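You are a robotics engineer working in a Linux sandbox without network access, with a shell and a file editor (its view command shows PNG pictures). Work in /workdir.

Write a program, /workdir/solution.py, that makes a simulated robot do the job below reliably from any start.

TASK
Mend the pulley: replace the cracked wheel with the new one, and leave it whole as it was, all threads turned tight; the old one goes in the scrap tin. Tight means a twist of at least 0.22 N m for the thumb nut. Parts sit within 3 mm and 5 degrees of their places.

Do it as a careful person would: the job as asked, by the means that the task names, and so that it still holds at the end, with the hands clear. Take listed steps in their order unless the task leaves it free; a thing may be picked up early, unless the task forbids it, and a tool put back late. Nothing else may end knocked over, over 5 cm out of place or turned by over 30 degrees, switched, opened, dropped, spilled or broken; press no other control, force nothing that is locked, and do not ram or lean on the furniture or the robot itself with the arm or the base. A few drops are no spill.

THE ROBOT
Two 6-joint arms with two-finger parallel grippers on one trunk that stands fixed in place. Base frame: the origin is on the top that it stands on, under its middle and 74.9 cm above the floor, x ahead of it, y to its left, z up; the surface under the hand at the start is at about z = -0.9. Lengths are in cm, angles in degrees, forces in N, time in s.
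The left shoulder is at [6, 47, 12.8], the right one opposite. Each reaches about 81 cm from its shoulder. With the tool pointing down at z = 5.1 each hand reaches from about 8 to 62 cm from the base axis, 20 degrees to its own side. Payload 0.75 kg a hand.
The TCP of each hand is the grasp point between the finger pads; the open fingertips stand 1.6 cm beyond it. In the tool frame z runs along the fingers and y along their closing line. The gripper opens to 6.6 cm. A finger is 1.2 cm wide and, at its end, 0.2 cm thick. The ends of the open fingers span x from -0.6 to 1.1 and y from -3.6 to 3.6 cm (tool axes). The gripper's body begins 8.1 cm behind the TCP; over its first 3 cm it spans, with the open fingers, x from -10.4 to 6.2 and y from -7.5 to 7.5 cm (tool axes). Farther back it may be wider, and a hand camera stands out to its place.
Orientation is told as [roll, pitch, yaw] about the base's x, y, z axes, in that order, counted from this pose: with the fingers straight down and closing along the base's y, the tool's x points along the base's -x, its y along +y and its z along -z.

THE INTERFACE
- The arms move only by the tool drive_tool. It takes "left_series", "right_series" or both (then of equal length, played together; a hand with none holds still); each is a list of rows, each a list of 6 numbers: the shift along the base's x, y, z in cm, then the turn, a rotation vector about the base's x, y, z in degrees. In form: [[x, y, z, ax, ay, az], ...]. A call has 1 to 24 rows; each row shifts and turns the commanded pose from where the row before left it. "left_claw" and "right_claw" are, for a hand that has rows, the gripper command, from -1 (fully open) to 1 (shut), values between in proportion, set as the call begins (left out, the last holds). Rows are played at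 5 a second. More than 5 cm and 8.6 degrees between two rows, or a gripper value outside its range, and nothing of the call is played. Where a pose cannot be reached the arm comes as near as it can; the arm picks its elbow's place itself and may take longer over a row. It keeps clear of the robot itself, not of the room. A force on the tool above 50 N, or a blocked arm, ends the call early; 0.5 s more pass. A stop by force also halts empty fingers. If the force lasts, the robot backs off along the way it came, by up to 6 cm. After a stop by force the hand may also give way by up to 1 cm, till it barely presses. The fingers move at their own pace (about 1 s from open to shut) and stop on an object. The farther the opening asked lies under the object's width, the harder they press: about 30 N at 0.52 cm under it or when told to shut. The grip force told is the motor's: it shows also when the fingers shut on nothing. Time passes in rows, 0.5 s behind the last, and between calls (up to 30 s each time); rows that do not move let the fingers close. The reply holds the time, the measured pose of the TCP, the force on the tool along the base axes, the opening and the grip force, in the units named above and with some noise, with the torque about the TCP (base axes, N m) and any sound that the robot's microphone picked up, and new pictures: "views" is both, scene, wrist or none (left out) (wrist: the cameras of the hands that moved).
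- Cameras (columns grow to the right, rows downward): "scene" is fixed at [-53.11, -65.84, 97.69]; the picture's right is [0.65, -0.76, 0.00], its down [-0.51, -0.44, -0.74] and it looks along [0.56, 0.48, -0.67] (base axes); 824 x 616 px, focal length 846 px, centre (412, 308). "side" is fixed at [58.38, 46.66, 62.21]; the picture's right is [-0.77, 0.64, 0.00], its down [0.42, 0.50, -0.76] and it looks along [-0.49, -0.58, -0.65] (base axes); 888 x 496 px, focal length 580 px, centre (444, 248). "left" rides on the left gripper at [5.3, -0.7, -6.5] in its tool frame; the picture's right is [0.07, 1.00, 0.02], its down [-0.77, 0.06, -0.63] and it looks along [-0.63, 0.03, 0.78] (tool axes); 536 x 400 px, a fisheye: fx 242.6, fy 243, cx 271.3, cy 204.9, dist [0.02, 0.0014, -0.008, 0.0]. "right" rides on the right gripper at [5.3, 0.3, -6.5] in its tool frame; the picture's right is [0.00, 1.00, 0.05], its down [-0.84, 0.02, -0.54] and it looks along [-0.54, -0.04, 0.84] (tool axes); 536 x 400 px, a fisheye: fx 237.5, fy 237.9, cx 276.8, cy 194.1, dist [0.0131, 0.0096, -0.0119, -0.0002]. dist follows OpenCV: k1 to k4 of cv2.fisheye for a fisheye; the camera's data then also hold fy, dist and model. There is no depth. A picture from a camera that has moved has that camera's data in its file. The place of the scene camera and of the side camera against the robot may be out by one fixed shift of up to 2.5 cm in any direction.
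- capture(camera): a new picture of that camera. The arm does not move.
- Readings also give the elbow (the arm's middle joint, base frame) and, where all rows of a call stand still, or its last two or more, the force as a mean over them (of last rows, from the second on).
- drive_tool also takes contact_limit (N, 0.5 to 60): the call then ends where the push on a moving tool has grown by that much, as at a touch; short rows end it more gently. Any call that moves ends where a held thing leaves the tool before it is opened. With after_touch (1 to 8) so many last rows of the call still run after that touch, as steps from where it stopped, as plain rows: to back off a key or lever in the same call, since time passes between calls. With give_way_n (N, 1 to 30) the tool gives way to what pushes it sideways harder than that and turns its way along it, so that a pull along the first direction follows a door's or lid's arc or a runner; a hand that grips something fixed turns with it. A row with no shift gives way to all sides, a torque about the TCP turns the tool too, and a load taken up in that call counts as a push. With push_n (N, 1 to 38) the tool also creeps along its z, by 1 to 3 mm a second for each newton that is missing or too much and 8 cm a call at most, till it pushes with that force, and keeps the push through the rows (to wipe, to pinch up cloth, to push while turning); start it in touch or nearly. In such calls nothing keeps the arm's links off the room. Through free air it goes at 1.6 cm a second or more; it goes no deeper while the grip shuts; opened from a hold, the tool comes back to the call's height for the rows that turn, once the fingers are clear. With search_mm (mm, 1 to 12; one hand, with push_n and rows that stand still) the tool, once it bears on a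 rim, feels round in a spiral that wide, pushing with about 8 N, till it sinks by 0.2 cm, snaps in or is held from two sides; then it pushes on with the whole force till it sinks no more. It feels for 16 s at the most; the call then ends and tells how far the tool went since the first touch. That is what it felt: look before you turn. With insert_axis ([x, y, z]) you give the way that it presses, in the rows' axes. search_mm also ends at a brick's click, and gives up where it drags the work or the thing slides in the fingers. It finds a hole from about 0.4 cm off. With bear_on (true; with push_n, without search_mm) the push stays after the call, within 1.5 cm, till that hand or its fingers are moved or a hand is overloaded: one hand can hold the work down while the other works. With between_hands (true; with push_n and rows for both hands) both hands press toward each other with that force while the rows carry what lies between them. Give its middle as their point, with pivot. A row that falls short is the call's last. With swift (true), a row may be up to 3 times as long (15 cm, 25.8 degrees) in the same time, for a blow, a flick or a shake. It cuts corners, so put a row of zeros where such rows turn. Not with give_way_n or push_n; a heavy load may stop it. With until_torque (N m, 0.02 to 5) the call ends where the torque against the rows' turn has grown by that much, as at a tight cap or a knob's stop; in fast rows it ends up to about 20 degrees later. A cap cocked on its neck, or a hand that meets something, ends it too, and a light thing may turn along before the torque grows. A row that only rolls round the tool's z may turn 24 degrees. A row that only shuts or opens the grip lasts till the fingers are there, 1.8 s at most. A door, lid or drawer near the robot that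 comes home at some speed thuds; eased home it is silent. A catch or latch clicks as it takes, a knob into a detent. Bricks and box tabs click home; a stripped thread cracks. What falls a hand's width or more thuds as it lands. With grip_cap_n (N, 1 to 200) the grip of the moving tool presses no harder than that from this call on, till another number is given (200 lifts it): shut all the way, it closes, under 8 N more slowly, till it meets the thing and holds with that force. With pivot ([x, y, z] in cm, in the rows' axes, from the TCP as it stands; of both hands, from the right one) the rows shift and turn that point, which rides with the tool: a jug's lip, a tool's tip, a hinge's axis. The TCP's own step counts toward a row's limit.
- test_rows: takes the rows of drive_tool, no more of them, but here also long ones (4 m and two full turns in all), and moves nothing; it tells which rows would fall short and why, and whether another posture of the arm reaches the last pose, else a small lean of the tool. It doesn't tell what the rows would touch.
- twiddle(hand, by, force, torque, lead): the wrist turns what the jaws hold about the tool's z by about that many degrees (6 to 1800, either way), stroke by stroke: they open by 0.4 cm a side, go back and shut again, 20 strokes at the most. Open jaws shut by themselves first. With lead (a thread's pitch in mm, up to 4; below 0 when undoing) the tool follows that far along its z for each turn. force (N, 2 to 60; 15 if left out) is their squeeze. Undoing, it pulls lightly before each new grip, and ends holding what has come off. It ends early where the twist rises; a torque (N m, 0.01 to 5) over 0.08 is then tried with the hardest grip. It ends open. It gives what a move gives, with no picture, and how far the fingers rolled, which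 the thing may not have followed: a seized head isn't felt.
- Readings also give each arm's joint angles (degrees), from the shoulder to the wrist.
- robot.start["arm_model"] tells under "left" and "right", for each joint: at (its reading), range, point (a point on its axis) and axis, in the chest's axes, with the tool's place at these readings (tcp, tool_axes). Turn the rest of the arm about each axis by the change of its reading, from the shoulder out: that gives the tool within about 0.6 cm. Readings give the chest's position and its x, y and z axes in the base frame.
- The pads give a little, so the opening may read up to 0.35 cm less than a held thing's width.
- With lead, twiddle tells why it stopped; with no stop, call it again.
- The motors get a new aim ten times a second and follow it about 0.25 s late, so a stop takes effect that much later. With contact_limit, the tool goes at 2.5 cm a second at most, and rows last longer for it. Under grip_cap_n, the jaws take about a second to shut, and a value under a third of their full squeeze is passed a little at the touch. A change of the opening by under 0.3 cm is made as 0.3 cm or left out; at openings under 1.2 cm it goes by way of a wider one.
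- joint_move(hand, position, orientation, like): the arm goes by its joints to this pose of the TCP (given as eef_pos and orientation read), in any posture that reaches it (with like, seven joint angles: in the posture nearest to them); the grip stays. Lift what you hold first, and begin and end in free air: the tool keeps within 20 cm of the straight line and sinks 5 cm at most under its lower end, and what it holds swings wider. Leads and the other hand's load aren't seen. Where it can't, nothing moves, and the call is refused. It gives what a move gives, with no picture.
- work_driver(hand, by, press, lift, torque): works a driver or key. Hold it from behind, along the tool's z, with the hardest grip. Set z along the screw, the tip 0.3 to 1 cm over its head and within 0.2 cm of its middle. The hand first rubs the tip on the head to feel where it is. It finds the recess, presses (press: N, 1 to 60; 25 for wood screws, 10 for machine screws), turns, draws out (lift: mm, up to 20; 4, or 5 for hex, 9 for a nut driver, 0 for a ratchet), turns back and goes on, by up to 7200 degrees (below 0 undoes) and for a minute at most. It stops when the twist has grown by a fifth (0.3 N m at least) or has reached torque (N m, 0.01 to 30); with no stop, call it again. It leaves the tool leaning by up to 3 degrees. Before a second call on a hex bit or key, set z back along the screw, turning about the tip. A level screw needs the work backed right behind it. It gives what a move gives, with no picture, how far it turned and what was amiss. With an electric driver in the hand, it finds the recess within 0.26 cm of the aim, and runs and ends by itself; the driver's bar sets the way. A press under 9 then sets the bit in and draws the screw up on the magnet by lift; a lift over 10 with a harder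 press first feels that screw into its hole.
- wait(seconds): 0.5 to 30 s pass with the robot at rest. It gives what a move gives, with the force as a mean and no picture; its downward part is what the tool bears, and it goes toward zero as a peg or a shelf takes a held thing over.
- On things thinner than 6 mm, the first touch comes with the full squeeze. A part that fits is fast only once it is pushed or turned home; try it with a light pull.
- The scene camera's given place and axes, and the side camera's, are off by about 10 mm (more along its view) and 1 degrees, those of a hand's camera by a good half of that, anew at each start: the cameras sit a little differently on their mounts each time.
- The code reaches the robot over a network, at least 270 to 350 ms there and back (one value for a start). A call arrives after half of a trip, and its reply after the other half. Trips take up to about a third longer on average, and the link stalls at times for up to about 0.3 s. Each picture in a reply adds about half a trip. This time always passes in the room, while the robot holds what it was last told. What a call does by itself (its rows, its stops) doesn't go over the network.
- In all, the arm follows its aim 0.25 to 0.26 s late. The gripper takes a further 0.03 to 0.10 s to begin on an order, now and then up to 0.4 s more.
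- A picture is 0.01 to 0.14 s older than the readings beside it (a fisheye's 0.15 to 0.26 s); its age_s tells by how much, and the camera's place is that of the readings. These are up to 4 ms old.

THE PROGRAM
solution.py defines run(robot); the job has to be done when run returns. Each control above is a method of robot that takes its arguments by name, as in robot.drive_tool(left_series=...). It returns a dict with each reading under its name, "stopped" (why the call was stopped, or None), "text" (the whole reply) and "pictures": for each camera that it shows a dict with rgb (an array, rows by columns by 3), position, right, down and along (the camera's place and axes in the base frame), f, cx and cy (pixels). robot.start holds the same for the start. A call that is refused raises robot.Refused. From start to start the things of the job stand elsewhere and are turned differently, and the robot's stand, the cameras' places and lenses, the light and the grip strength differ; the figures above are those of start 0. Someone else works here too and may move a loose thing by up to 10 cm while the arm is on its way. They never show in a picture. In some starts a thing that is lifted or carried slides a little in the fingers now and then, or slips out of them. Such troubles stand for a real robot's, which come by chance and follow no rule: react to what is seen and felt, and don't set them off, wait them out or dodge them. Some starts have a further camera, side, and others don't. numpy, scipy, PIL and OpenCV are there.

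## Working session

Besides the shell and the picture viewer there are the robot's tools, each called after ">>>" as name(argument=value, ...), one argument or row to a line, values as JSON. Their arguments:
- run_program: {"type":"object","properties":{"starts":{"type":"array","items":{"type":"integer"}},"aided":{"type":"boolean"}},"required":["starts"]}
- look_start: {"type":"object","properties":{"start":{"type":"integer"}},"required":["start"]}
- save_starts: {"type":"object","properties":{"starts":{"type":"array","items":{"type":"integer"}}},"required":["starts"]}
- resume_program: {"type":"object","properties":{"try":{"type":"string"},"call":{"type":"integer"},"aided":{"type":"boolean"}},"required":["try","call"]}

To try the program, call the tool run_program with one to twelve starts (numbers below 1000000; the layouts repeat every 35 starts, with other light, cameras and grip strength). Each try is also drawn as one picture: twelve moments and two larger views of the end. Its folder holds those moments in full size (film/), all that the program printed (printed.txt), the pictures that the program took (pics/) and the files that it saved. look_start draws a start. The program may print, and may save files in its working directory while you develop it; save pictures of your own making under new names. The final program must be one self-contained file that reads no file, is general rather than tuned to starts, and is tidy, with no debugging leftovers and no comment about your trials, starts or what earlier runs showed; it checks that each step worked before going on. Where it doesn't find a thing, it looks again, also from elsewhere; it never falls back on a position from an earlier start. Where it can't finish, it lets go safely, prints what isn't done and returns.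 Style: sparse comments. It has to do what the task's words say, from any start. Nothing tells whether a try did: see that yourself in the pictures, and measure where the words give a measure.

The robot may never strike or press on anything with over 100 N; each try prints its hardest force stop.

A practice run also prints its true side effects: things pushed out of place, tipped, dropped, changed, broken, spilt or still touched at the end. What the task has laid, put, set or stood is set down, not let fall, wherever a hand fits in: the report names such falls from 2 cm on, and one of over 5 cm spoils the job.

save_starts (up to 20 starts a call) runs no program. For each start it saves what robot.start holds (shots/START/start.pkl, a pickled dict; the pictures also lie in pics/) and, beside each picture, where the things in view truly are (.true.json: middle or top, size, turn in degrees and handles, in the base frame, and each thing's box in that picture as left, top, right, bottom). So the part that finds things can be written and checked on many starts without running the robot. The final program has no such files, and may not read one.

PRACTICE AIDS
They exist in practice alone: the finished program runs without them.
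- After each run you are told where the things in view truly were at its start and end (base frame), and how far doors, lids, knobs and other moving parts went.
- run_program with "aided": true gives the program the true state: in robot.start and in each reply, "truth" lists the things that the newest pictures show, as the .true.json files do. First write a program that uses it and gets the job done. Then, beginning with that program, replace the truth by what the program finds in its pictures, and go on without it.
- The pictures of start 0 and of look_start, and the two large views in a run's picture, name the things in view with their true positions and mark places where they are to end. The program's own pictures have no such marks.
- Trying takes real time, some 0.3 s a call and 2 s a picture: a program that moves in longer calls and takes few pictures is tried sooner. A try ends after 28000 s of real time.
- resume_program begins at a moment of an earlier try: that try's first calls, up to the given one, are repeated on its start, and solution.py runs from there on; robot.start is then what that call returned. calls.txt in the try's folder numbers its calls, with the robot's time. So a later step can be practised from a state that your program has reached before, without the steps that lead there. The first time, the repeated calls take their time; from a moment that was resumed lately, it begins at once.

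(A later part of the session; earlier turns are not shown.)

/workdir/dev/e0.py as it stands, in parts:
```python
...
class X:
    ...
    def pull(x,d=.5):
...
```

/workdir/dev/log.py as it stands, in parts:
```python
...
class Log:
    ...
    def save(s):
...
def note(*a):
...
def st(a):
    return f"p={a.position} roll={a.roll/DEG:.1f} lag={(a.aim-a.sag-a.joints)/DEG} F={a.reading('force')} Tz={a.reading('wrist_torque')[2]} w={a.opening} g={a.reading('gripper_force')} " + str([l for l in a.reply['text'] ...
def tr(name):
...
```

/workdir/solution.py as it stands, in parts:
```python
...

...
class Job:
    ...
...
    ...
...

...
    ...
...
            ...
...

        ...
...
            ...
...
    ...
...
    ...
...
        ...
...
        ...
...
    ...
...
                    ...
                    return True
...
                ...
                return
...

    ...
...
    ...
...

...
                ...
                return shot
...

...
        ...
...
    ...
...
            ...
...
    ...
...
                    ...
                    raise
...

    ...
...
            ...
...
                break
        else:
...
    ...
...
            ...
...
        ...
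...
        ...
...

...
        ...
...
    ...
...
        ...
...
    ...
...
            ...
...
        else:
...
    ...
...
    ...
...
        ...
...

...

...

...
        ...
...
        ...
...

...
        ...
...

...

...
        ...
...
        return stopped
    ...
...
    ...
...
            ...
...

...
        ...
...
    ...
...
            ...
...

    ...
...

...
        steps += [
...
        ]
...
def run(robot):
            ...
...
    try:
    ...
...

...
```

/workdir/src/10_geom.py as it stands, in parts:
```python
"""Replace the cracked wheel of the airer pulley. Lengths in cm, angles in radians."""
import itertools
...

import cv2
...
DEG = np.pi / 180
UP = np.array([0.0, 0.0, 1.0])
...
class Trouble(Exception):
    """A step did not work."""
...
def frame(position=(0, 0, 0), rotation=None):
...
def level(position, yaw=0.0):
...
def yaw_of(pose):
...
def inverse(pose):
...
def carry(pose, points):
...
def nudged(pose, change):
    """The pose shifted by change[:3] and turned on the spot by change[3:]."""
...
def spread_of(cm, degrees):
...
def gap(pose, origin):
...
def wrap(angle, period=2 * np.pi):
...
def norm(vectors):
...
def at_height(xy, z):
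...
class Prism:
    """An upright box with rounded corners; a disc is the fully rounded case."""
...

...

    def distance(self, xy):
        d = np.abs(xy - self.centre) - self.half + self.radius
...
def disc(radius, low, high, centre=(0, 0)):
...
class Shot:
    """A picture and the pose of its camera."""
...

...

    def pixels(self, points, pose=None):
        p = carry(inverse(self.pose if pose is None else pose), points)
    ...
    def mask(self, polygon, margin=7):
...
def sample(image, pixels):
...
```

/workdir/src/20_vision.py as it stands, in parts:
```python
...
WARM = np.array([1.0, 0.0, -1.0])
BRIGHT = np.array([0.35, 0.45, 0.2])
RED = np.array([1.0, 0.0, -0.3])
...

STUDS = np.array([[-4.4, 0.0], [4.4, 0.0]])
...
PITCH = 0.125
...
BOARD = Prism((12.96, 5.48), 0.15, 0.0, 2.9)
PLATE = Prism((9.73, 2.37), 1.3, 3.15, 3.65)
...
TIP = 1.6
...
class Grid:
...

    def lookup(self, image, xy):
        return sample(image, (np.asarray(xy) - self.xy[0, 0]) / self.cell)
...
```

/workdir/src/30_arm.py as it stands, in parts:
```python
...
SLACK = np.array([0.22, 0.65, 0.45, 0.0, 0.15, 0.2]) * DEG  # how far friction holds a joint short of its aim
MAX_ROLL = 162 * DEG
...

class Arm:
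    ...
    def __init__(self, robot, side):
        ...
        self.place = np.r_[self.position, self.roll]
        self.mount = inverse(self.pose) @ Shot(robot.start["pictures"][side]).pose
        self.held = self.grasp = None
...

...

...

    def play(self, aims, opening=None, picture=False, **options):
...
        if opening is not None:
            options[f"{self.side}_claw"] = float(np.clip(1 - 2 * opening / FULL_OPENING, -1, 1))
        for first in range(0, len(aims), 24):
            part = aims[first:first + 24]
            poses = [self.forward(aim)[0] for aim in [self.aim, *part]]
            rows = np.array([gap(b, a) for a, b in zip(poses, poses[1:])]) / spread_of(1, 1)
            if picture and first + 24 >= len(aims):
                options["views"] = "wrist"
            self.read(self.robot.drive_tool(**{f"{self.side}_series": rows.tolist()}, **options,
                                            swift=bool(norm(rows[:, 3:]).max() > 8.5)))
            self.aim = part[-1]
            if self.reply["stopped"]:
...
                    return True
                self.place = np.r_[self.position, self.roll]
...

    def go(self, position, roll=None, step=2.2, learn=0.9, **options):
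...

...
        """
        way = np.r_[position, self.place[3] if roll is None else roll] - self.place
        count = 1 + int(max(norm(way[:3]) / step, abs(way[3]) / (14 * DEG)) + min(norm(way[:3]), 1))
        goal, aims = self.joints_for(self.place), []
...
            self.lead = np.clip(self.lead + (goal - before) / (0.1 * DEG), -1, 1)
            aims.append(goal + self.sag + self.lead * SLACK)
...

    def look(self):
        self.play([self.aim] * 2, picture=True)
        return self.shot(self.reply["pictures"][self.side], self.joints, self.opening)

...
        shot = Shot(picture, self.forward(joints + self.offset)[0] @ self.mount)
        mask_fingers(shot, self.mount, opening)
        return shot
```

```bash
cd /workdir
python - <<'E'
s=open('/workdir/src/30_arm.py').read()
a=s.index('    def play(');b=s.index('    def look')
s=s[:a]+'''    def reaches(self, position):
        return self.stretch(position) < MAX_REACH

    def roll_for(self, position, yaw):
        return wrap(yaw - self.heading(position))

    def play(self, aims, opening=None, picture=False, **options):
        """Drive the motors through the aims. Tells whether until_torque ended the move."""
        if opening is not None:
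            options[f"{self.side}_claw"] = float(np.clip(1 - 2 * opening / FULL_OPENING, -1, 1))
        for first in range(0, len(aims), 24):
            part = aims[first:first + 24]
            poses = [self.forward(aim)[0] for aim in [self.aim, *part]]
            rows = np.array([gap(b, a) for a, b in zip(poses, poses[1:])]) / spread_of(1, 1)
            if picture and first + 24 >= len(aims):
                options["views"] = "wrist"
            self.read(self.robot.drive_tool(**{f"{self.side}_series": rows.tolist()}, **options,
                                            swift=bool(norm(rows[:, 3:]).max() > 8.5)))
            self.aim = part[-1]
            if self.reply["stopped"]:
                self.aim, self.lead = self.joints, np.zeros(6)
                if "until_torque" in options and "torque" in self.reply["stopped"]:
                    self.place[3] = self.roll
                    return True
                self.place = np.r_[self.position, self.roll]
                raise Trouble(self.reply["stopped"])
        return False

    def go(self, position, roll=None, step=2.2, learn=0.9, **options):
        """Move in a straight line, leading each joint by its friction.

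        learn is the part of the remaining error that later moves allow for; it is for free air only.
        """
        way = np.r_[position, self.place[3] if roll is None else roll] - self.place
        count = 1 + int(max(norm(way[:3]) / step, abs(way[3]) / (14 * DEG)) + min(norm(way[:3]), 1))
        goal, aims = self.joints_for(self.place), []
        for part in (1 - np.cos(np.linspace(0, np.pi, count + 1)[1:])) / 2:
            before, goal = goal, self.joints_for(self.place + part * way)
            self.lead = np.clip(self.lead + (goal - before) / (0.1 * DEG), -1, 1)
            aims.append(goal + self.sag + self.lead * SLACK)
        self.place = self.place + way
        self.play(aims, **options)
        jacobian = self.forward(goal)[1]
        error = jacobian @ (goal - self.joints)
        if norm(error[:3]) > 2.5 or norm(error[3:]) > 8 * DEG:
            self.relax()
            raise Trouble(f"the {self.side} arm was held up on its way")
        self.sag = self.sag + learn * np.linalg.solve(jacobian, error * [1, 1, 1, 0.5, 0.5, 0.5])

    def above(self, position, height):
        """A point on a slanting approach, along which no joint has to turn back."""
        heading = self.heading(position)
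        return position + height * np.array([-0.25 * np.sin(heading), 0.25 * np.cos(heading), 1])

    def creep(self, position):
        """Come down exactly onto a point in short steps, each correcting the last."""
        for height in (1.3, 0.9, 0.55, 0.25, 0.0):
            self.go(self.above(position, height), step=0.5, learn=0.6)

    def sink(self, z, push=0.4):
        """Go straight down to a height, or until held back by push. Returns the height reached."""
        while self.place[2] > z + 0.01 and self.position[2] - self.place[2] < push:
            self.go(np.r_[self.place[:2], max(z, self.place[2] - 0.3)], learn=0)
        return self.position[2]

    def twist(self, angle, rise=0.0, rate=22 * DEG, **options):
        """Turn the wrist while the other joints rest, free to follow what is held."""
        start, self.lead = self.place, np.zeros(6)
        self.place = start + [0, 0, rise, angle]
        places = np.linspace(start, self.place, 2 + int(abs(angle) / rate))[1:]
        return self.play([self.joints_for(place) + self.sag for place in places], **options)

    def set_opening(self, opening):
        self.twist(0, opening=opening)

    def relax(self):
        """Stay where the hand is, without pushing."""
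        self.place, self.lead = np.r_[self.position, self.roll], np.zeros(6)
        count = 1 + int(np.abs(self.joints + self.sag - self.aim).max() / (2 * DEG))
        self.play(np.linspace(self.aim, self.joints + self.sag, count + 1)[1:])

'''+s[b:]
s=s.replace("SAG = np.array([0.0, -1.0, -0.6, 0.0, 0.0, 0.0]) * DEG\n","").replace("MAX_REACH = 55.5","MAX_REACH = 54.8").replace("MAX_ROLL = 166","MAX_ROLL = 162")
a=s.index('    def look')
s=s[:a]+'''    def look(self):
        self.play([self.aim] * 2, picture=True)
        return self.shot(self.reply["pictures"][self.side], self.joints, self.opening)

    def shot(self, picture, joints, opening=FULL_OPENING):
        shot = Shot(picture, self.forward(joints + self.offset)[0] @ self.mount)
        mask_fingers(shot, self.mount, opening)
        return shot
'''
open('/workdir/src/30_arm.py','w').write(s)
v=open('/workdir/src/20_vision.py').read().replace('STUD_TOP = 7.92','STUD_TOP = 7.82').replace("PITCH = 0.125\n","PITCH = 0.125\nTHREAD = 0.78\n")
open('/workdir/src/20_vision.py','w').write(v)
E
cat > src/25_things.py <<'E'


# ---------------------------------------------------------------- the loose things

class Thing:
    """A loose thing. Its kind gives its shape and looks, and where the fingers take it."""

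    oblong = False
    tips = 0.2  # the fingertips' height over its foot
    grip_x = 0.3  # where its middle lies in the hand

    def __init__(self, scale, seat=None):
        self.scale, self.seat = scale, seat
        self.pose, self.seated = None, False

    @property
    def position(self):
        return self.pose[:3, 3]

    @property
    def width(self):
        return 2 * self.body.half[1] * self.scale

    def corners(self, count=16):
        rim = self.body.outline(count)[0]
        return np.r_[at_height(rim, 0), at_height(rim, self.body.high)] * self.scale


class Nut(Thing):
    name, seat_height, tips, grip_x = "thumb nut", 6.6, 0.55, 0.08
    body = disc(1.5, 0, 1.6)
    rims = [(disc(1.5, 1.45, 1.45), WARM, 36), (disc(0.415, 1.6, 1.6), -WARM, 16)]
    pattern = [("brass", [1.6], ring(1.0, 1.0, 12), 1.0), ("table", [0, 1.6], ring(2.2, 2.2, 16), 0.5),
               ("brass", [1.6], ring(2.2, 2.2, 16), -0.5)]


class Strap(Thing):
    name, seat_height, oblong = "strap", 5.6, True
    body = Prism((6.6, 1.6), 0.1, 0, 1.0)
    rims = [(body, -COOL, 90)] + [(disc(0.5, 1.0, 1.0, stud), COOL, 16) for stud in STUDS]
    pattern = [("dark", [1.0], ring((5.9, 1.0), 0.3, 30), 1.0), ("table", [0, 1.0], ring((7.3, 2.3), 0.3, 40), 1.0)]


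class Wheel(Thing):
    name, seat_height = "new wheel", 3.9
    body = disc(2.8, 0, 1.5)
    rims = [(body, PALE, 48), (disc(0.95, 1.5, 1.5), -BLUE, 24)]
    face = np.r_[ring(1.6, 1.6, 10), ring(2.3, 2.3, 16)]
    pattern = [("white", [1.5], face, 1.0), ("white", [1.5], ring(0.5, 0.5, 6), -0.4),
               ("table", [0, 1.5], ring(3.5, 3.5, 24), 1.0)]


class CrackedWheel(Wheel):
    name = "cracked wheel"
    rims = [(Wheel.body, WARM, 48)]
    pattern = [("wood", [1.5], Wheel.face, 1.0), ("table", [0, 1.5], ring(3.5, 3.5, 24), 0.5),
               ("wood", [1.5], ring(3.8, 3.8, 24), -0.5)]


class Tin(Thing):
    name, oblong, floor = "scrap tin", True, 0.3
    body = Prism((6.25, 4.8), 1.2, 0, 2.7)
    rims = [(body, NOT_TABLE, 80)]
    pattern = [("steel", [2.7], np.r_[ring((5.5, 4.0), 1.0, 36), ring((3.5, 2.2), 1.0, 16)], 1.0),
               ("table", [0, 2.7], ring((7.1, 5.6), 1.2, 44), 1.0)]
E
python - <<'E'
v=open('/workdir/src/20_vision.py').read().replace("RED = np.array([1.0, 0.0, -0.3])\n","""RED = np.array([1.0, 0.0, -0.3])
COOL = np.array([0.0, 0.7, 0.3])
PALE = np.array([0.5, 0.0, 0.5])
BLUE = np.array([0.0, 0.0, 1.0])
NOT_TABLE = np.array([1.5, -1.5, 0.0])
""")
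open('/workdir/src/20_vision.py','w').write(v)
E
cat > src/40_bench.py <<'E'


# ---------------------------------------------------------------- the bench

TABLE = Grid((-14, 50), (-46, 46), 0.4)
FIXTURES = [disc(4.8, -2, 5.5), disc(3.6, 5.5, 11.5)] + [
    shape for y in (-47, 47) for shape in (Prism((16, 10.5), 0.5, -2, 1.5, (1, y)), disc(6.0, 0, 18, (6, y)))]
# Balls round the hand in tool axes: x, y, z, radius. Those of a finger count y from its pad.
HAND_BALLS = np.array([[5.3, 0, -7.3, 1.9], [3, 0, -11, 3.2], [0, 6, -9.8, 2.5], [0, -6, -9.8, 2.5],
                       [-8.0, 0, -11, 3.3], [-3.5, 0, -11, 3.5], [0, 0, -18, 4]])
FINGER_BALLS = np.array([[0.3, 2.0, -4.5, 2.5], [0.3, 0.7, -1.0, 0.9], [0.3, 0.1, 1.1, 0.5]])


def solid_distance(prism, points):
    side = prism.distance(points[..., :2])
    over = np.maximum(points[..., 2] - prism.high, prism.low - points[..., 2])
    return np.hypot(np.maximum(side, 0), np.maximum(over, 0)) + np.minimum(np.maximum(side, over), 0)


class Bench:
    """What is known of the table: the pulley, the loose things and the free room."""

    def __init__(self):
        self.pose, self.scale, self.things = None, 1.0, []
        self.open_table = np.full(TABLE.xy.shape[:2], 30, np.float32)

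    @property
    def z(self):
        return self.pose[2, 3]

    def point(self, xy, z):
        return carry(self.pose, np.r_[xy, z] * self.scale)

    def seat_of(self, thing):
        return level(self.point(thing.seat, thing.seat_height), yaw_of(self.pose))

    def model(self):
        """The rims and the solids of the pulley as far as it is put together."""
        rims, solids = list(BOARD_RIMS), [PLATE, *POSTS]
        for thing in self.things:
            if thing.seated:
                solids.append(thing.body.moved(thing.seat, thing.seat_height))
                if isinstance(thing, Nut) and thing.home:
                    rims += [(rim.moved(thing.seat, thing.seat_height), *rest) for rim, *rest in thing.rims]
        return rims, solids

    def fit_pulley(self, shot, guesses, spread):
        rims, solids = self.model()
        return fit_pose(shot, guesses, self.scale, rims, spread, solids)

    def spot_pulley(self, shot):
        """Rough poses of the pulley in a picture."""
        grid, guesses = Grid((-4, 42), (-32, 32), 0.5), []
        for z in (-0.5, -2.0, 1.0):
            score, xy, yaw = best(grid, *match(shot, grid, PULLEY_PATTERN, z, self.scale, np.arange(0, 180, 4) * DEG))
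            if self.pose is not None:
                yaw = yaw_of(self.pose) + wrap(yaw - yaw_of(self.pose), np.pi)
            guesses.append((score, level([*xy, z], yaw)))
        return [pose for _, pose in sorted(guesses, key=lambda guess: -guess[0])]

    def spot(self, shot, thing, grid=TABLE):
        """The best match for a thing that lies on the table: its score and rough pose."""
        yaws = np.arange(0, 180, 5) * DEG if thing.oblong else [0.0]
        scores, yaws = match(shot, grid, thing.pattern, self.z, thing.scale, yaws)
        scores[self.things_distance(at_height(grid.xy, self.z + 0.5), [thing], hollow=True) < 0] = -1
        score, xy, yaw = best(grid, scores, yaws)
        return score, level([*xy, self.z], yaw)

    def map_table(self, shots):
        """Note how far each place is from whatever is neither bare table nor a known thing."""
        free = np.max([TABLE.view(shot, shot.layers["table"], self.z) for shot in shots], 0) > 0.3
        ground = at_height(TABLE.xy, self.z + 0.5)
        free |= np.minimum(self.things_distance(ground), self.fixture_distance(ground) - 1) < 1.5
        free = cv2.morphologyEx(free.astype(np.uint8), cv2.MORPH_CLOSE, np.ones((5, 5), np.uint8))
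        free = cv2.morphologyEx(free, cv2.MORPH_OPEN, np.ones((7, 7), np.uint8))
        inside, outside = (cv2.distanceTransform(mask, cv2.DIST_L2, 5) for mask in (free, 1 - free))
        self.open_table = (inside - outside) * TABLE.cell

    def fixture_distance(self, points):
        pole = np.hypot(points[..., 0] + 0.3 * (points[..., 2] - 8), points[..., 1]) - 2.3
        return np.min([pole] + [solid_distance(shape, points) for shape in FIXTURES], 0)

    def things_distance(self, points, ignored=(), hollow=False):
        local = carry(inverse(self.pose), points) / self.scale
        distances = [solid_distance(shape, local) * self.scale for shape in (BOARD, PLATE, *POSTS)]
        for thing in self.things:
            if thing.pose is not None and thing not in ignored:
                local = carry(inverse(thing.pose), points) / thing.scale
                if hollow and isinstance(thing, Tin):
                    wall = np.abs(thing.body.distance(local[..., :2]) + 0.3) - 0.3
                    distances.append(np.hypot(np.maximum(wall, 0), np.maximum(local[..., 2] - thing.body.high, 0)))
                else:
                    distances.append(solid_distance(thing.body, local) * thing.scale)
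        return np.min(distances, 0)

    def room(self, points, ignored=()):
        """The distance to the nearest obstacle. What is not known is taken to rise steeply, as the leaflet does."""
        edge = TABLE.lookup(self.open_table, points[..., :2].reshape(len(points), -1, 2)).reshape(points.shape[:-1])
        unknown = (2 * edge + points[..., 2] - self.z) / np.sqrt(5)
        unknown = np.maximum(unknown, points[..., 2] - self.z - 29)
        return np.min([unknown, self.fixture_distance(points), self.things_distance(points, ignored, True)], 0)

    def clearance(self, arm, places, opening, thing=None):
        """The room round the hand, and round the thing in it, at each place (x, y, z, roll)."""
        fingers = FINGER_BALLS + [0, opening / 2, 0, 0]
        balls = np.r_[HAND_BALLS, fingers, fingers * [1, -1, 1, 1]]
        if thing is not None:
            rim = thing.body.outline(14)[0] * thing.scale + [thing.grip_x, 0]
            balls = np.r_[balls, at_height(at_height(rim, TIP), 0)]
        yaw = (arm.heading(places) + places[:, 3])[:, None]
        x, y, z = -balls[:, 0], balls[:, 1], -balls[:, 2] + 0 * yaw
        offsets = np.stack([x * np.cos(yaw) - y * np.sin(yaw), x * np.sin(yaw) + y * np.cos(yaw), z], -1)
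        return (self.room(places[:, None, :3] + offsets, [thing]) - balls[:, 3]).min(1)
E
cat > src/50_job.py <<'E'


# ---------------------------------------------------------------- the job

CRUISE = 14.0  # the hand's height over the table when it carries
LOOKOUTS = [(20, 22, 25), (7, 23, 25)]
MORE_LOOKOUTS = [(14, 32, 22), (26, 30, 22), (17, 12, 22), (21, 3, 22)]
REST = (20, 35, 24)
TIGHT, TIGHT_ENOUGH = 0.36, 0.28  # N m over the twist of a nut that runs free


class Job:
    def __init__(self, robot):
        self.robot = robot
        self.arms = [Arm(robot, "left"), Arm(robot, "right")]
        self.bench = Bench()
        self.nuts = [Nut(1.0, stud) for stud in STUDS]
        self.strap = Strap(1.0, np.zeros(2))
        self.bench.things = [*self.nuts, self.strap, *(Wheel(1.0, stud) for stud in STUDS)]
        for part in self.bench.things:
            part.seated = part.home = True
        self.old = self.new = self.tin = None

    # ---- moving about

    def use(self, arm):
        for other in self.arms:
            if other is not arm:
                self.rest(other)
        return arm

    def rest(self, arm):
        position = np.array(REST) * [1, arm.sign, 1]
        if norm(arm.place[:3] - position) > 3:
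            self.travel(arm, position, arm.roll_for(position, 0))

    def rise(self, arm):
        z = self.bench.z + CRUISE
        if arm.place[2] < z - 0.5:
            arm.go(np.r_[arm.place[:2], z], step=1.0 if arm.held else 1.6)

    def travel(self, arm, position, roll):
        """Go to a place at or above cruising height, round whatever stands in the way."""
        if self.bench.pose is None:
            return arm.go(position, roll)
        self.rise(arm)
        start, end = arm.place, np.r_[position, roll]
        middle = (start + end) / 2
        vias = np.array([middle] + [[x, y, middle[2], turned] for x in range(9, 28, 3) for y in range(-28, 29, 4)
                                    for turned in (start[3], middle[3], end[3])])
        parts = np.linspace(0, 1, 14)[:, None, None]
        paths = np.r_[start + parts * (vias - start), vias + parts * (end - vias)]
        room = self.bench.clearance(arm, paths.reshape(-1, 4), arm.opening, arm.held).reshape(len(paths), -1)
        room = np.minimum(room, np.minimum(arm.stretch(paths) - 14, MAX_REACH + 2 - arm.stretch(paths)))
        lack = np.maximum(min(2.0, room[0, 0], room[-1, 0]) - room.min(0), 0)
        choice = np.argmin(40 * lack + norm(vias - start) + norm(end - vias) + (np.arange(len(vias)) > 0))
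        note('travel', arm.side, start, end, vias[choice] if choice else '', room[:, choice].min())  #dbg
        if choice:
            arm.go(vias[choice, :3], vias[choice, 3])
        arm.go(position, roll)

    def hover(self, arm, place):
        self.travel(arm, np.r_[place[:2], self.bench.z + CRUISE], place[3])

    def grip_places(self, arm, thing, positions, yaws):
        """The hand's places for holding a thing whose foot is at the positions."""
        middle = arm.grasp[:3, 3] if arm.held is thing else [thing.grip_x, 0, TIP + thing.tips]
        hands = positions + np.c_[middle[0] * np.cos(yaws) + middle[1] * np.sin(yaws),
                                  middle[0] * np.sin(yaws) - middle[1] * np.cos(yaws), middle[2] + 0 * yaws]
        return np.c_[hands, arm.roll_for(hands, yaws)]

    def grip_place(self, arm, thing, position, yaw):
        return self.grip_places(arm, thing, position, np.array([yaw]))[0]

    def best_yaw(self, arm, thing, pose, square=False):
        """The hand's yaw that leaves most room when it holds the thing at the pose."""
        yaws = yaw_of(pose) + np.arange(0, 360, 180 if thing.oblong or square else 10) * DEG
        places = self.grip_places(arm, thing, pose[:3, 3], yaws)
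        room = np.min([self.bench.clearance(arm, places + [0, 0, lift, 0], self.open_for(thing), thing)
                       for lift in (0, 4, 8, 12)], 0)
        finger_room = self.bench.clearance(arm, places, self.open_for(thing), thing)
        score = np.minimum(room, 2.5) - 0.1 * np.abs(places[:, 3]) - 99 * (np.abs(places[:, 3]) > MAX_ROLL)
        note('best_yaw', thing.name, places[score.argmax()], room[score.argmax()])  #dbg
        return yaws[score.argmax()]

    @staticmethod
    def open_for(thing):
        return min(thing.width + 1.5, FULL_OPENING)

    # ---- looking

    def survey(self):
        """Find the pulley and the loose things, and calibrate both hands on the way."""
        bench, views, sightings = self.bench, [], []
        for arm in self.arms:
            x, y, z = arm.position
            for index, lookout in enumerate([(22, np.clip(arm.sign * y, 10, 36), max(z, 26)), *LOOKOUTS]):
                position = np.array(lookout) * [1, arm.sign, 1]
                arm.go(position, arm.roll_for(position, 0), opening=FULL_OPENING)
                if index:
                    arm.look()
                    views.append((arm, arm.reply["pictures"][arm.side], arm.joints))
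            self.rest(arm)
            pictures = [self.robot.start["pictures"][arm.side]] + [view[1] for view in views if view[0] is arm]
            blend = Shot(dict(pictures[0], rgb=np.mean([picture["rgb"] for picture in pictures], 0)))
            arm.mount, agreement = fit_mount(blend, arm.mount)
            note('mount', agreement)  #dbg
            if agreement < 0.6:
                raise Trouble(f"the {arm.side} camera does not show its fingers")

        def sight(arm, picture, joints):
            shot = arm.shot(picture, joints)
            guesses = [] if bench.pose is None else [bench.pose]
            pose, agreement = bench.fit_pulley(shot, guesses + bench.spot_pulley(shot), spread_of(1.5, 4))
            note('sighting', arm.side, agreement, pose[:3, 3])  #dbg
            if agreement > 0.7:
                sightings.append((arm, joints, view_from(shot.pose, pose, bench.scale)))
                if bench.pose is None:
                    bench.pose = level(pose[:3, 3], yaw_of(pose))
                self.calibrate(sightings)

        for view in views:
            sight(*view)
        if not sightings:
            raise Trouble("the pulley was not found")
        main = self.nearest_arm(bench.pose[:3, 3])
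        for arm in sorted(self.arms, key=lambda arm: arm is main):
            near, far = sorted(STUDS, key=lambda stud: arm.stretch(bench.point(stud, 0)))
            for stud, z in [(near, 18)] + [(near, 14), (far, 14)] * (arm is main):
                place = self.sighting_place(arm, stud, bench.z + z)
                self.travel(self.use(arm), place[:3], place[3])
                arm.look()
                views.append((arm, arm.reply["pictures"][arm.side], arm.joints))
                sight(*views[-1])
        shots = [arm.shot(picture, joints) for arm, picture, joints in views]
        self.tell_wheels_apart(shots)
        self.tin = Tin(1.0)
        for thing in (self.tin, self.new):
            bench.things.append(thing)
            if not self.recognise(thing, shots):
                self.search(thing)
        bench.map_table(shots)

    def calibrate(self, sightings):
        """Fit the pulley's pose and size, and the joints' offsets, to the sightings of it."""
        bench, first = self.bench, self.bench.pose
        spread = np.r_[3, 3, 3, 0.2, 0.06, [1.5 * DEG] * 12]

        def residuals(guess):
            values = guess * spread
            bench.pose, bench.scale = nudged(first, np.r_[values[:3], 0, 0, values[3]]), 1 + values[4]
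            self.arms[0].offset, self.arms[1].offset = values[5:11], values[11:]
            misses = [guess]
            for arm, joints, view in sightings:
                seen = arm.forward(joints + arm.offset)[0] @ arm.mount @ inverse(
                    frame(view[:3, 3] * bench.scale, view[:3, :3]))
                misses.append(gap(seen, bench.pose) / spread_of(0.05 * (norm(view[:3, 3]) / 22) ** 2, 0.3))
            return np.concatenate(misses)

        misses = residuals(least_squares(residuals, np.zeros(len(spread)), loss="soft_l1", f_scale=2).x)
        note('calibrate', bench.pose[:3, 3], bench.scale * 100, self.arms[0].offset / DEG, self.arms[1].offset / DEG, norm(misses[17:].reshape(-1, 6)))  #dbg
        for part in bench.things:
            part.scale, part.pose = bench.scale, bench.seat_of(part)

    def tell_wheels_apart(self, shots):
        """The cracked wheel is the one that is weathered brown."""
        bench = self.bench
        wheels = [thing for thing in bench.things if isinstance(thing, Wheel)]
        sides = at_height([[x, y] for x in (-0.8, 0, 0.8) for y in (-2.35, 2.35)], Wheel.body.high) * bench.scale
        whiteness = [np.mean([sample(shot.layers["white"] * shot.clear, shot.pixels(carry(wheel.pose, sides)))
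                              for shot in shots]) for wheel in wheels]
        note('whiteness', *whiteness)  #dbg
        if abs(whiteness[0] - whiteness[1]) < 0.15:
            raise Trouble("the cracked wheel cannot be told from the good one")
        worn = wheels[np.argmin(whiteness)]
        self.old, self.new = CrackedWheel(bench.scale, worn.seat), Wheel(bench.scale, worn.seat)
        self.old.pose, self.old.seated = worn.pose, True
        bench.things[bench.things.index(worn)] = self.old

    def nearest_arm(self, *positions):
        return min(self.arms, key=lambda arm: max(arm.stretch(position) for position in positions))

    def recognise(self, thing, shots, grid=TABLE):
        """Find a loose thing in the pictures, and note its pose."""
        spotted = sorted(((*self.bench.spot(shot, thing, grid), shot) for shot in shots), key=lambda row: -row[0])
        for score, guess, shot in spotted[:3]:
            if score > 0.45:
                spread = spread_of((1, 1, 0.1), (0.01, 0.01, 5 if thing.oblong else 0.01))
                pose, agreement = fit_pose(shot, [guess], thing.scale, thing.rims, spread)
                note('recognise', thing.name, score, agreement, guess[:3, 3], pose[:3, 3], yaw_of(pose) / DEG)  #dbg
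                if agreement > 0.5 or score > 0.7:
                    thing.pose = pose if agreement > 0.5 else guess
                    return True
        note('not recognised', thing.name, [row[0] for row in spotted])  #dbg
        return False

    def search(self, thing):
        """Look for a thing from all lookouts, the nearest first."""
        lookouts = [(arm, np.array(lookout) * [1, arm.sign, 1]) for arm in self.arms
                    for lookout in LOOKOUTS + MORE_LOOKOUTS]
        if thing.pose is not None:
            lookouts.sort(key=lambda lookout: norm(lookout[1] - thing.position))
        for arm, position in lookouts:
            self.travel(self.use(arm), position, arm.roll_for(position, 0))
            if self.recognise(thing, [self.look(arm)]):
                return
        raise Trouble(f"the {thing.name} was not found")

    def look(self, arm):
        shot = arm.look()
        if arm.held:
            outline = shot.pixels(carry(arm.grasp, arm.held.corners(40)), arm.mount)
            shot.mask(cv2.convexHull(outline.astype(np.float32))[:, 0])
        return shot

    def confirm(self, arm, thing):
        """Look at a loose thing from above. Tells whether it still lies where it did."""
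        before = thing.pose
        x, y, _ = before[:3, 3]
        if not self.recognise(thing, [self.look(arm)], Grid((x - 19, x + 19), (y - 19, y + 19), 0.3)):
            self.search(thing)
            return False
        turned = thing.oblong and abs(wrap(yaw_of(thing.pose) - yaw_of(before), np.pi)) > 12 * DEG
        return norm(thing.position[:2] - [x, y]) < 1.5 and not turned

    def sighting_place(self, arm, stud, z):
        """The hand's place over a stud, or as near as it gets, with its camera over that end of the board."""
        position = np.r_[self.bench.point(stud, 0)[:2], z]
        outward = position[:2] - self.bench.pose[:2, 3]
        limit = MAX_REACH - 0.6 * max(z - self.bench.z - CRUISE, 0)
        position[:2] = arm.shoulder + (position[:2] - arm.shoulder) * min(1, limit / arm.stretch(position))
        roll = arm.roll_for(position, np.arctan2(-outward[1], -outward[0]))
        return np.r_[position, np.clip(roll, -MAX_ROLL, MAX_ROLL)]

    def take_bearings(self, arm, stud):
        """Correct the arm's offsets by a close look at the pulley."""
        bench = self.bench
        self.hover(arm, self.sighting_place(arm, stud, bench.z + CRUISE))
        for spread in (spread_of(0.3, 0.15), spread_of(1, 1)):
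            shot = self.look(arm)
            seen, agreement = bench.fit_pulley(shot, [bench.pose], spread)
            note('bearings', agreement, gap(bench.pose @ inverse(seen) @ arm.pose, arm.pose) / spread_of(1, 1))  #dbg
            if agreement > 0.65:
                arm.offset = arm.solve(bench.pose @ inverse(seen) @ arm.pose, arm.joints + arm.offset) - arm.joints
                shot.pose = arm.pose @ arm.mount
                return shot
        raise Trouble("the pulley is not seen where it should be")

    def check_grasp(self, arm):
        """See how the held thing sits in the fingers."""
        thing = arm.held
        arm.look()
        if not self.grips(arm, thing):
            raise Trouble(f"the {thing.name} is no longer in the fingers")
        shot = Shot(arm.reply["pictures"][arm.side], arm.mount)
        guesses = [nudged(arm.grasp, [x, 0, z]) for z in (0, 0.5) for x in (0, 0.6, -0.6)]
        grasp, agreement = fit_pose(shot, guesses, thing.scale, thing.rims, spread_of((0.3, 0.1, 0.3), (0.5, 3, 0.5)))
        note('grasp', thing.name, agreement, arm.grasp[:3, 3], grasp[:3, 3], grasp[:2, 2] / DEG, grasp[1, 0] / DEG)  #dbg
        if agreement > 0.45:
            arm.grasp = grasp

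    @staticmethod
    def grips(arm, thing):
        return -0.5 < arm.opening - thing.width < 0.2 and arm.reading("gripper_force") > 5

    # ---- taking and putting

    def bring(self, thing, put, goal=None):
        """Take a thing and put it, by way of the table where no arm reaches both ends."""
        def attempt():
            arm = next((arm for arm in self.arms if arm.held is thing), None) or self.take(thing, goal)
            if goal is not None and not arm.reaches(goal()):
                self.lay_down(arm, thing, self.arms)
                arm = self.take(thing, goal)
            put(arm, thing)

        self.persist(attempt)

    def persist(self, step, attempts=7):
        for left in reversed(range(attempts)):
            try:
                return step()
            except Trouble as trouble:
                note('TROUBLE', trouble)  #dbg
                self.recover()
                if not left:
                    raise
                print(f"Trying again: {trouble}")

    def recover(self):
        for arm in self.arms:
            if arm.held:
                arm.play([arm.aim] * 3)
                if not self.grips(arm, arm.held):
                    below = arm.pose @ arm.grasp
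                    arm.held.pose, arm.held = level([*below[:2, 3], self.bench.z], yaw_of(below)), None
            if not arm.held and arm.reading("gripper_force") > 5:
                arm.set_opening(arm.opening + 1.5)
            self.rise(arm)

    def take(self, thing, goal=None):
        """Pick a thing up, if possible with an arm that also reaches the goal. Returns that arm."""
        for _ in range(4):
            arm = self.nearest_arm(thing.position, *([goal()] if goal else []))
            if not arm.reaches(thing.position):
                arm = self.nearest_arm(thing.position)
            self.use(arm)
            if thing.seated and isinstance(thing, Nut):
                self.unscrew(arm, thing)
                break
            yaw = self.best_yaw(arm, thing, thing.pose, thing.seated)
            arm.set_opening(FULL_OPENING)
            if thing.seated:
                self.take_bearings(arm, self.stud_for(thing, yaw))
            self.hover(arm, self.grip_place(arm, thing, thing.position, yaw))
            if thing.seated or self.confirm(arm, thing):
                self.close_on(arm, thing, yaw)
                break
        else:
            raise Trouble(f"the {thing.name} keeps moving")
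        arm.held, arm.grasp = thing, inverse(arm.pose) @ thing.pose
        thing.pose, thing.seated = None, False
        self.rise(arm)
        self.check_grasp(arm)
        return arm

    def stud_for(self, thing, yaw):
        """The stud that a part goes on; for the strap, the one on the camera's side."""
        return STUDS[int(np.cos(yaw - yaw_of(self.bench.pose)) < 0)] if thing is self.strap else thing.seat

    def close_on(self, arm, thing, yaw):
        """Lower the open fingers round a thing, with a last look on the way, and shut them."""
        entry = (thing.body.high * thing.scale - thing.tips + 0.3) * UP
        place = self.grip_place(arm, thing, thing.position, yaw)
        arm.go(arm.above(place[:3] + entry, 2.0), place[3], opening=self.open_for(thing))
        spread = spread_of((0.5, 0.5, 0.02 if thing.seated else 0.3), (0.01, 0.01, 3 if thing.oblong else 0.01))
        pose, agreement = fit_pose(arm.look(), [thing.pose], thing.scale, thing.rims, spread)
        note('close_on', thing.name, agreement, thing.position, gap(pose, thing.pose) / spread_of(1, 1))  #dbg
        if not thing.seated:
            if agreement < 0.5:
                raise Trouble(f"the {thing.name} is not seen under the hand")
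            thing.pose = pose
        if thing.oblong:
            yaw += wrap(yaw_of(thing.pose) - yaw, np.pi)
        place = self.grip_place(arm, thing, thing.position, yaw)
        arm.go(arm.above(place[:3] + entry, 1.7), place[3])
        arm.creep(place[:3] + entry)
        if arm.sink(place[2]) > place[2] + 0.45:
            raise Trouble(f"the fingers did not get round the {thing.name}")
        note('down', arm.position - place[:3], st(arm))  #dbg
        arm.set_opening(0)
        note('shut', arm.position - place[:3], thing.width, st(arm))  #dbg
        if not self.grips(arm, thing):
            raise Trouble(f"the fingers missed the {thing.name}")

    def set_down(self, arm, thing, place):
        """Lower the held thing until it rests, and let go."""
        arm.go(arm.above(place[:3] + 3 * UP, 1.7), place[3])
        arm.creep(place[:3] + 3 * UP)
        arm.go(place[:3] + 1.0 * UP, step=0.4, learn=0)
        height = arm.sink(place[2] - 1.6) - place[2]
        note('set_down', thing.name, height, st(arm))  #dbg
        if height > 0.8:
            raise Trouble(f"the {thing.name} met something before it was down")
        self.let_go(arm)
        self.rise(arm)

    def let_go(self, arm):
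        thing = arm.held
        arm.relax()
        pose = arm.pose @ arm.grasp
        thing.pose, arm.held = level(pose[:3, 3], yaw_of(pose)), None
        arm.set_opening(self.open_for(thing))

    def lay_down(self, arm, thing, takers=None):
        """Lay the held thing on bare table, within reach of the takers."""
        bench, takers = self.bench, takers or [arm]
        spots = at_height(Grid((0, 36), (-36, 36), 0.7).xy.reshape(-1, 2), bench.z)
        stretch = np.array([taker.stretch(spots) for taker in takers])
        spots = spots[(stretch.max(0) < MAX_REACH - 0.7) & (stretch.min(0) > 22)]
        spots = spots[bench.room(spots + 0.5 * UP, [thing]) > thing.width / 2]
        spots = spots[Tin.body.distance(carry(inverse(self.tin.pose), spots)[:, :2]) > 0]
        if not len(spots):
            raise Trouble(f"there is no room to lay the {thing.name} down")
        yaws = np.tile(yaw_of(bench.pose) + np.arange(0, 360, 45) * DEG, len(spots))
        spots = np.repeat(spots, 8, 0)
        places = self.grip_places(arm, thing, spots, yaws)
        room = np.min([bench.clearance(arm, places + [0, 0, lift, 0], self.open_for(thing), thing)
                       for lift in (0, 6, 12)], 0)
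        shared = np.all([other.reaches(spots - [0, 6 * arm.sign, 0]) for other in self.arms], 0)
        score = (np.minimum(room, 3.5) - 0.04 * norm(spots - bench.pose[:3, 3]) - 0.1 * np.abs(places[:, 3])
                 - 1.0 * shared - 99 * (np.abs(places[:, 3]) > MAX_ROLL))
        choice = score.argmax()
        note('lay_down', thing.name, places[choice], room[choice])  #dbg
        self.hover(arm, places[choice])
        self.check_grasp(arm)
        self.set_down(arm, thing, self.grip_place(arm, thing, spots[choice], yaws[choice]))

    def scrap(self, arm, wheel):
        tin = self.tin
        for _ in range(3):
            yaw = self.best_yaw(arm, wheel, nudged(tin.pose, Tin.floor * UP))
            place = self.grip_place(arm, wheel, tin.position, yaw)
            self.travel(self.use(arm), np.r_[place[:2], self.bench.z + 20], place[3])
            if self.confirm(arm, tin):
                break
            if not arm.reaches(tin.position):
                raise Trouble("the tin has been moved out of this arm's reach")
        else:
            raise Trouble("the tin keeps moving")
        self.check_grasp(arm)
        self.set_down(arm, wheel, self.grip_place(arm, wheel, np.r_[tin.position[:2], self.bench.z + Tin.floor], yaw))

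    def seat(self, arm, part):
        """Put a wheel or the strap on the studs."""
        bench, seat = self.bench, self.bench.seat_of(part)
        yaw = self.best_yaw(arm, part, seat, square=True)
        self.take_bearings(arm, self.stud_for(part, yaw))
        self.slip_on(arm, part, seat[:3, 3], yaw, 0.4)
        self.let_go(arm)
        part.pose, part.seated = seat, True
        self.rise(arm)
        pose, agreement = fit_pose(arm.look(), [seat], part.scale, part.rims, spread_of(0.5, (2, 2, 2)))
        note('seated', part.name, agreement, gap(pose, seat) / spread_of(1, 1))  #dbg

    def slip_on(self, arm, part, position, yaw, tolerance):
        """Lower the held part over the studs until its foot is at the position."""
        entry = (self.bench.point(part.seat, STUD_TOP)[2] + 0.3 - position[2]) * UP
        place = self.grip_place(arm, part, position, yaw)
        arm.go(arm.above(place[:3] + entry, 2.2), place[3])
        self.check_grasp(arm)
        place = self.grip_place(arm, part, position, yaw)
        arm.creep(place[:3] + entry)
        note('entry', part.name, arm.position - place[:3] - entry, st(arm))  #dbg
        height = arm.sink(place[2] - 1.0) - place[2]
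        note('sunk', part.name, arm.position - place[:3], st(arm))  #dbg
        for _ in range(2):
            if height > tolerance / 2:
                arm.jiggle()
                height = arm.sink(place[2] - 1.0) - place[2]
                note('jiggled', part.name, arm.position - place[:3], st(arm))  #dbg
        if height > tolerance:
            raise Trouble(f"the {part.name} did not go over the stud")

    # ---- the threads

    def stroke_range(self, arm, nut):
        """The widest run of rolls in which the hand can turn over a nut."""
        rolls = np.linspace(-MAX_ROLL, MAX_ROLL, 55)
        places = np.c_[np.tile(self.bench.point(nut.seat, nut.seat_height + 4.5), (len(rolls), 1)), rolls]
        room = self.bench.clearance(arm, places, self.open_for(nut))
        runs = np.split(rolls, np.flatnonzero(room < min(1.2, np.median(room))))
        widest = max(runs, key=len)
        note('stroke_range', widest[[0, -1]] / DEG, room.min())  #dbg
        return widest[0], widest[-1]

    def grip_nut(self, arm, nut, roll):
        """Take hold of a nut that is on its thread."""
        arm.set_opening(self.open_for(nut))
        shot = self.take_bearings(arm, nut.seat)
        seat = self.bench.seat_of(nut)
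        pose, agreement = fit_pose(shot, [nut.pose, seat], nut.scale, nut.rims, spread_of((0.01, 0.01, 0.5), 0.01))
        note('grip_nut', agreement, gap(pose, seat)[:3])  #dbg
        if agreement < 0.5:
            raise Trouble("the nut is not seen on its stud")
        nut.pose = nudged(seat, UP * np.clip(pose[2, 3] - seat[2, 3], 0, THREAD * nut.scale))
        position = nut.position + (TIP + nut.tips) * UP
        arm.go(arm.above(position + 1.2 * UP, 1.9), roll)
        arm.creep(position + 1.2 * UP)
        if abs(arm.sink(position[2]) - position[2]) > 0.3:
            raise Trouble("the fingers did not get round the nut")
        self.shut_on_nut(arm, nut)

    def shut_on_nut(self, arm, nut):
        arm.set_opening(0)
        note('shut_on_nut', arm.position - arm.place[:3], st(arm))  #dbg
        if not self.grips(arm, nut) or norm(arm.position - arm.place[:3]) > 0.45:
            raise Trouble("the fingers missed the nut")

    def regrip_nut(self, arm, nut, roll):
        arm.set_opening(self.open_for(nut))
        arm.twist(roll - arm.place[3])
        self.shut_on_nut(arm, nut)

    def turn_nut(self, arm, nut, angle, **options):
        """Turn the gripped nut, following its thread. Tells whether its twist ended the stroke."""
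        lead, (z, roll) = PITCH * nut.scale / (2 * np.pi), arm.place[2:]
        stopped = arm.twist(angle, lead * angle, **options)
        arm.place[2] = z + lead * (arm.place[3] - roll)
        nut.pose = nudged(nut.pose, (arm.place[2] - z) * UP)
        note('turn_nut', angle / DEG, arm.position - arm.place[:3], st(arm), tr('thumb nut'))  #dbg
        if not self.grips(arm, nut):
            raise Trouble("the fingers came off the nut")
        return stopped

    @staticmethod
    def comes_off(arm):
        """Try the gripped nut with a light pull."""
        place, z = arm.place, arm.position[2]
        arm.go(np.r_[place[:2], z + 0.6], step=0.3, learn=0)
        note('pull', arm.position[2] - z, st(arm))  #dbg
        if arm.position[2] > z + 0.3:
            return True
        arm.place = place
        arm.twist(0)
        return False

    def unscrew(self, arm, nut):
        low, high = self.stroke_range(arm, nut)
        self.grip_nut(arm, nut, low)
        nut.home = False
        for _ in range(int(20 * np.pi / (high - low))):
            self.turn_nut(arm, nut, high - low)
            z = arm.position[2]
            if nut.position[2] > self.bench.point(nut.seat, nut.seat_height + THREAD / 2)[2] and self.comes_off(arm):
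                nut.pose = nudged(nut.pose, (arm.position[2] - z) * UP)
                return
            self.regrip_nut(arm, nut, low)
        raise Trouble("the nut does not come off")

    def start_nut(self, arm, nut):
        """Set the held nut on its stud and turn it until the thread has taken."""
        low, high = self.stroke_range(arm, nut)
        start = self.bench.point(nut.seat, nut.seat_height + THREAD)
        self.take_bearings(arm, nut.seat)
        self.slip_on(arm, nut, start, arm.heading(start) + high - DEG, 0.3)
        arm.place[2] = arm.position[2] - 0.5
        nut.pose = level(start)
        self.turn_nut(arm, nut, low - arm.place[3], rate=14 * DEG)
        arm.place[2] = arm.position[2]
        if self.comes_off(arm):
            raise Trouble("the thread did not take")
        arm.held, nut.seated = None, True
        arm.set_opening(self.open_for(nut))
        self.rise(arm)

    def tighten(self, nut):
        arm = self.use(self.nearest_arm(self.bench.pose[:3, 3]))
        low, high = self.stroke_range(arm, nut)
        nearly_home = self.bench.point(nut.seat, nut.seat_height + 1.8 * PITCH)[2]
        self.grip_nut(arm, nut, high)
        running = []
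        for _ in range(int(30 * np.pi / (high - low))):
            self.turn_nut(arm, nut, -4 * DEG)
            running.append(arm.reading("wrist_torque")[2])
            rate = 20 * DEG if nut.position[2] > nearly_home else 5 * DEG
            if self.turn_nut(arm, nut, low - arm.place[3], rate=rate, until_torque=0.17):
                if arm.place[3] < low + 40 * DEG:
                    self.regrip_nut(arm, nut, high)
                twists = []
                while len(twists) < 14 and max(twists, default=0) < TIGHT:
                    self.turn_nut(arm, nut, -2 * DEG)
                    twists.append(arm.reading("wrist_torque")[2] - min(np.median(running), 0.15))
                note('twists', np.array(twists), np.array(running))  #dbg
                if max(twists) >= TIGHT or sorted(twists)[-2] >= TIGHT_ENOUGH:
                    arm.set_opening(self.open_for(nut))
                    nut.pose, nut.home = self.bench.seat_of(nut), True
                    return self.rise(arm)
            self.regrip_nut(arm, nut, high)
        raise Trouble("the nut does not come tight")

    # ---- the whole

    def steps(self):
        def seat_of(part):
            return lambda: self.bench.seat_of(part)[:3, 3]

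        def middle():
            return self.bench.pose[:3, 3]

        steps = [("find the pulley, the new wheel and the tin", self.survey)]
        steps += [("take a nut off", lambda nut=nut: self.bring(nut, self.lay_down, middle)) for nut in self.nuts]
        steps += [
            ("take the strap off", lambda: self.bring(self.strap, self.lay_down)),
            ("put the cracked wheel in the tin", lambda: self.bring(self.old, self.scrap, lambda: self.tin.position)),
            ("fit the new wheel", lambda: self.bring(self.new, self.seat, seat_of(self.new))),
            ("put the strap back", lambda: self.bring(self.strap, self.seat, middle)),
        ]
        for nut in self.nuts:
            steps += [("put a nut back", lambda nut=nut: self.bring(nut, self.start_nut, middle)),
                      ("tighten that nut", lambda nut=nut: self.persist(lambda: self.tighten(nut)))]
        return steps

    def withdraw(self):
        for arm in self.arms:
            if arm.held:
                self.lay_down(arm, arm.held)
        self.use(None)


def run(robot):
    job = Job(robot)
    steps = job.steps()
    try:
        while steps:
            note('STEP', steps[0][0])  #dbg
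            steps[0][1]()
            steps.pop(0)
        print("The pulley is mended.")
    except (Trouble, robot.Refused) as trouble:
        print(f"Gave up: {trouble}. Not done: {'; '.join(name for name, _ in steps)}.")
    try:
        job.withdraw()
    except (Trouble, robot.Refused) as trouble:
        print(f"The hands could not be cleared: {trouble}")
E
python - <<'E'
g=open('/workdir/src/10_geom.py').read()
g=g.replace('''    def distance(self, xy):''','''    def moved(self, xy, z):
        return Prism(self.half, self.radius, self.low + z, self.high + z, self.centre + xy)

    def distance(self, xy):''')
g=g.replace('''    def pixels(self''','''    @cached_property
    def layers(self):
        return colour_layers(self)

    def pixels(self''').replace("import itertools\n","import itertools\nfrom functools import cached_property\n")
open('/workdir/src/10_geom.py','w').write(g)
v=open('/workdir/src/20_vision.py').read()
v=v.replace('''    if not hasattr(shot, "layers"):
        shot.layers = colour_layers(shot)
''','')
open('/workdir/src/20_vision.py','w').write(v)
E
cat > dev/build.py <<'E'
import glob,sys
src=''.join(open(f).read() for f in sorted(glob.glob('/workdir/src/*.py')))
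if 'final' in sys.argv:
    src=''.join(l for l in src.splitlines(True) if '#dbg' not in l)
else:
    src+=open('/workdir/dev/log.py').read()+'''
_run = run
def run(robot):
    r = Log(robot)
    try: _run(r)
    except Exception: traceback.print_exc(); note('CRASH', traceback.format_exc())
    finally: r.save()
'''
    for f in sys.argv[1:]: src+=open(f).read()
open('/workdir/solution.py','w').write(src)
compile(src,'solution.py','exec')
E
python dev/build.py && python -c "import solution" && wc -l solution.py
```

```text
1378 solution.py
```

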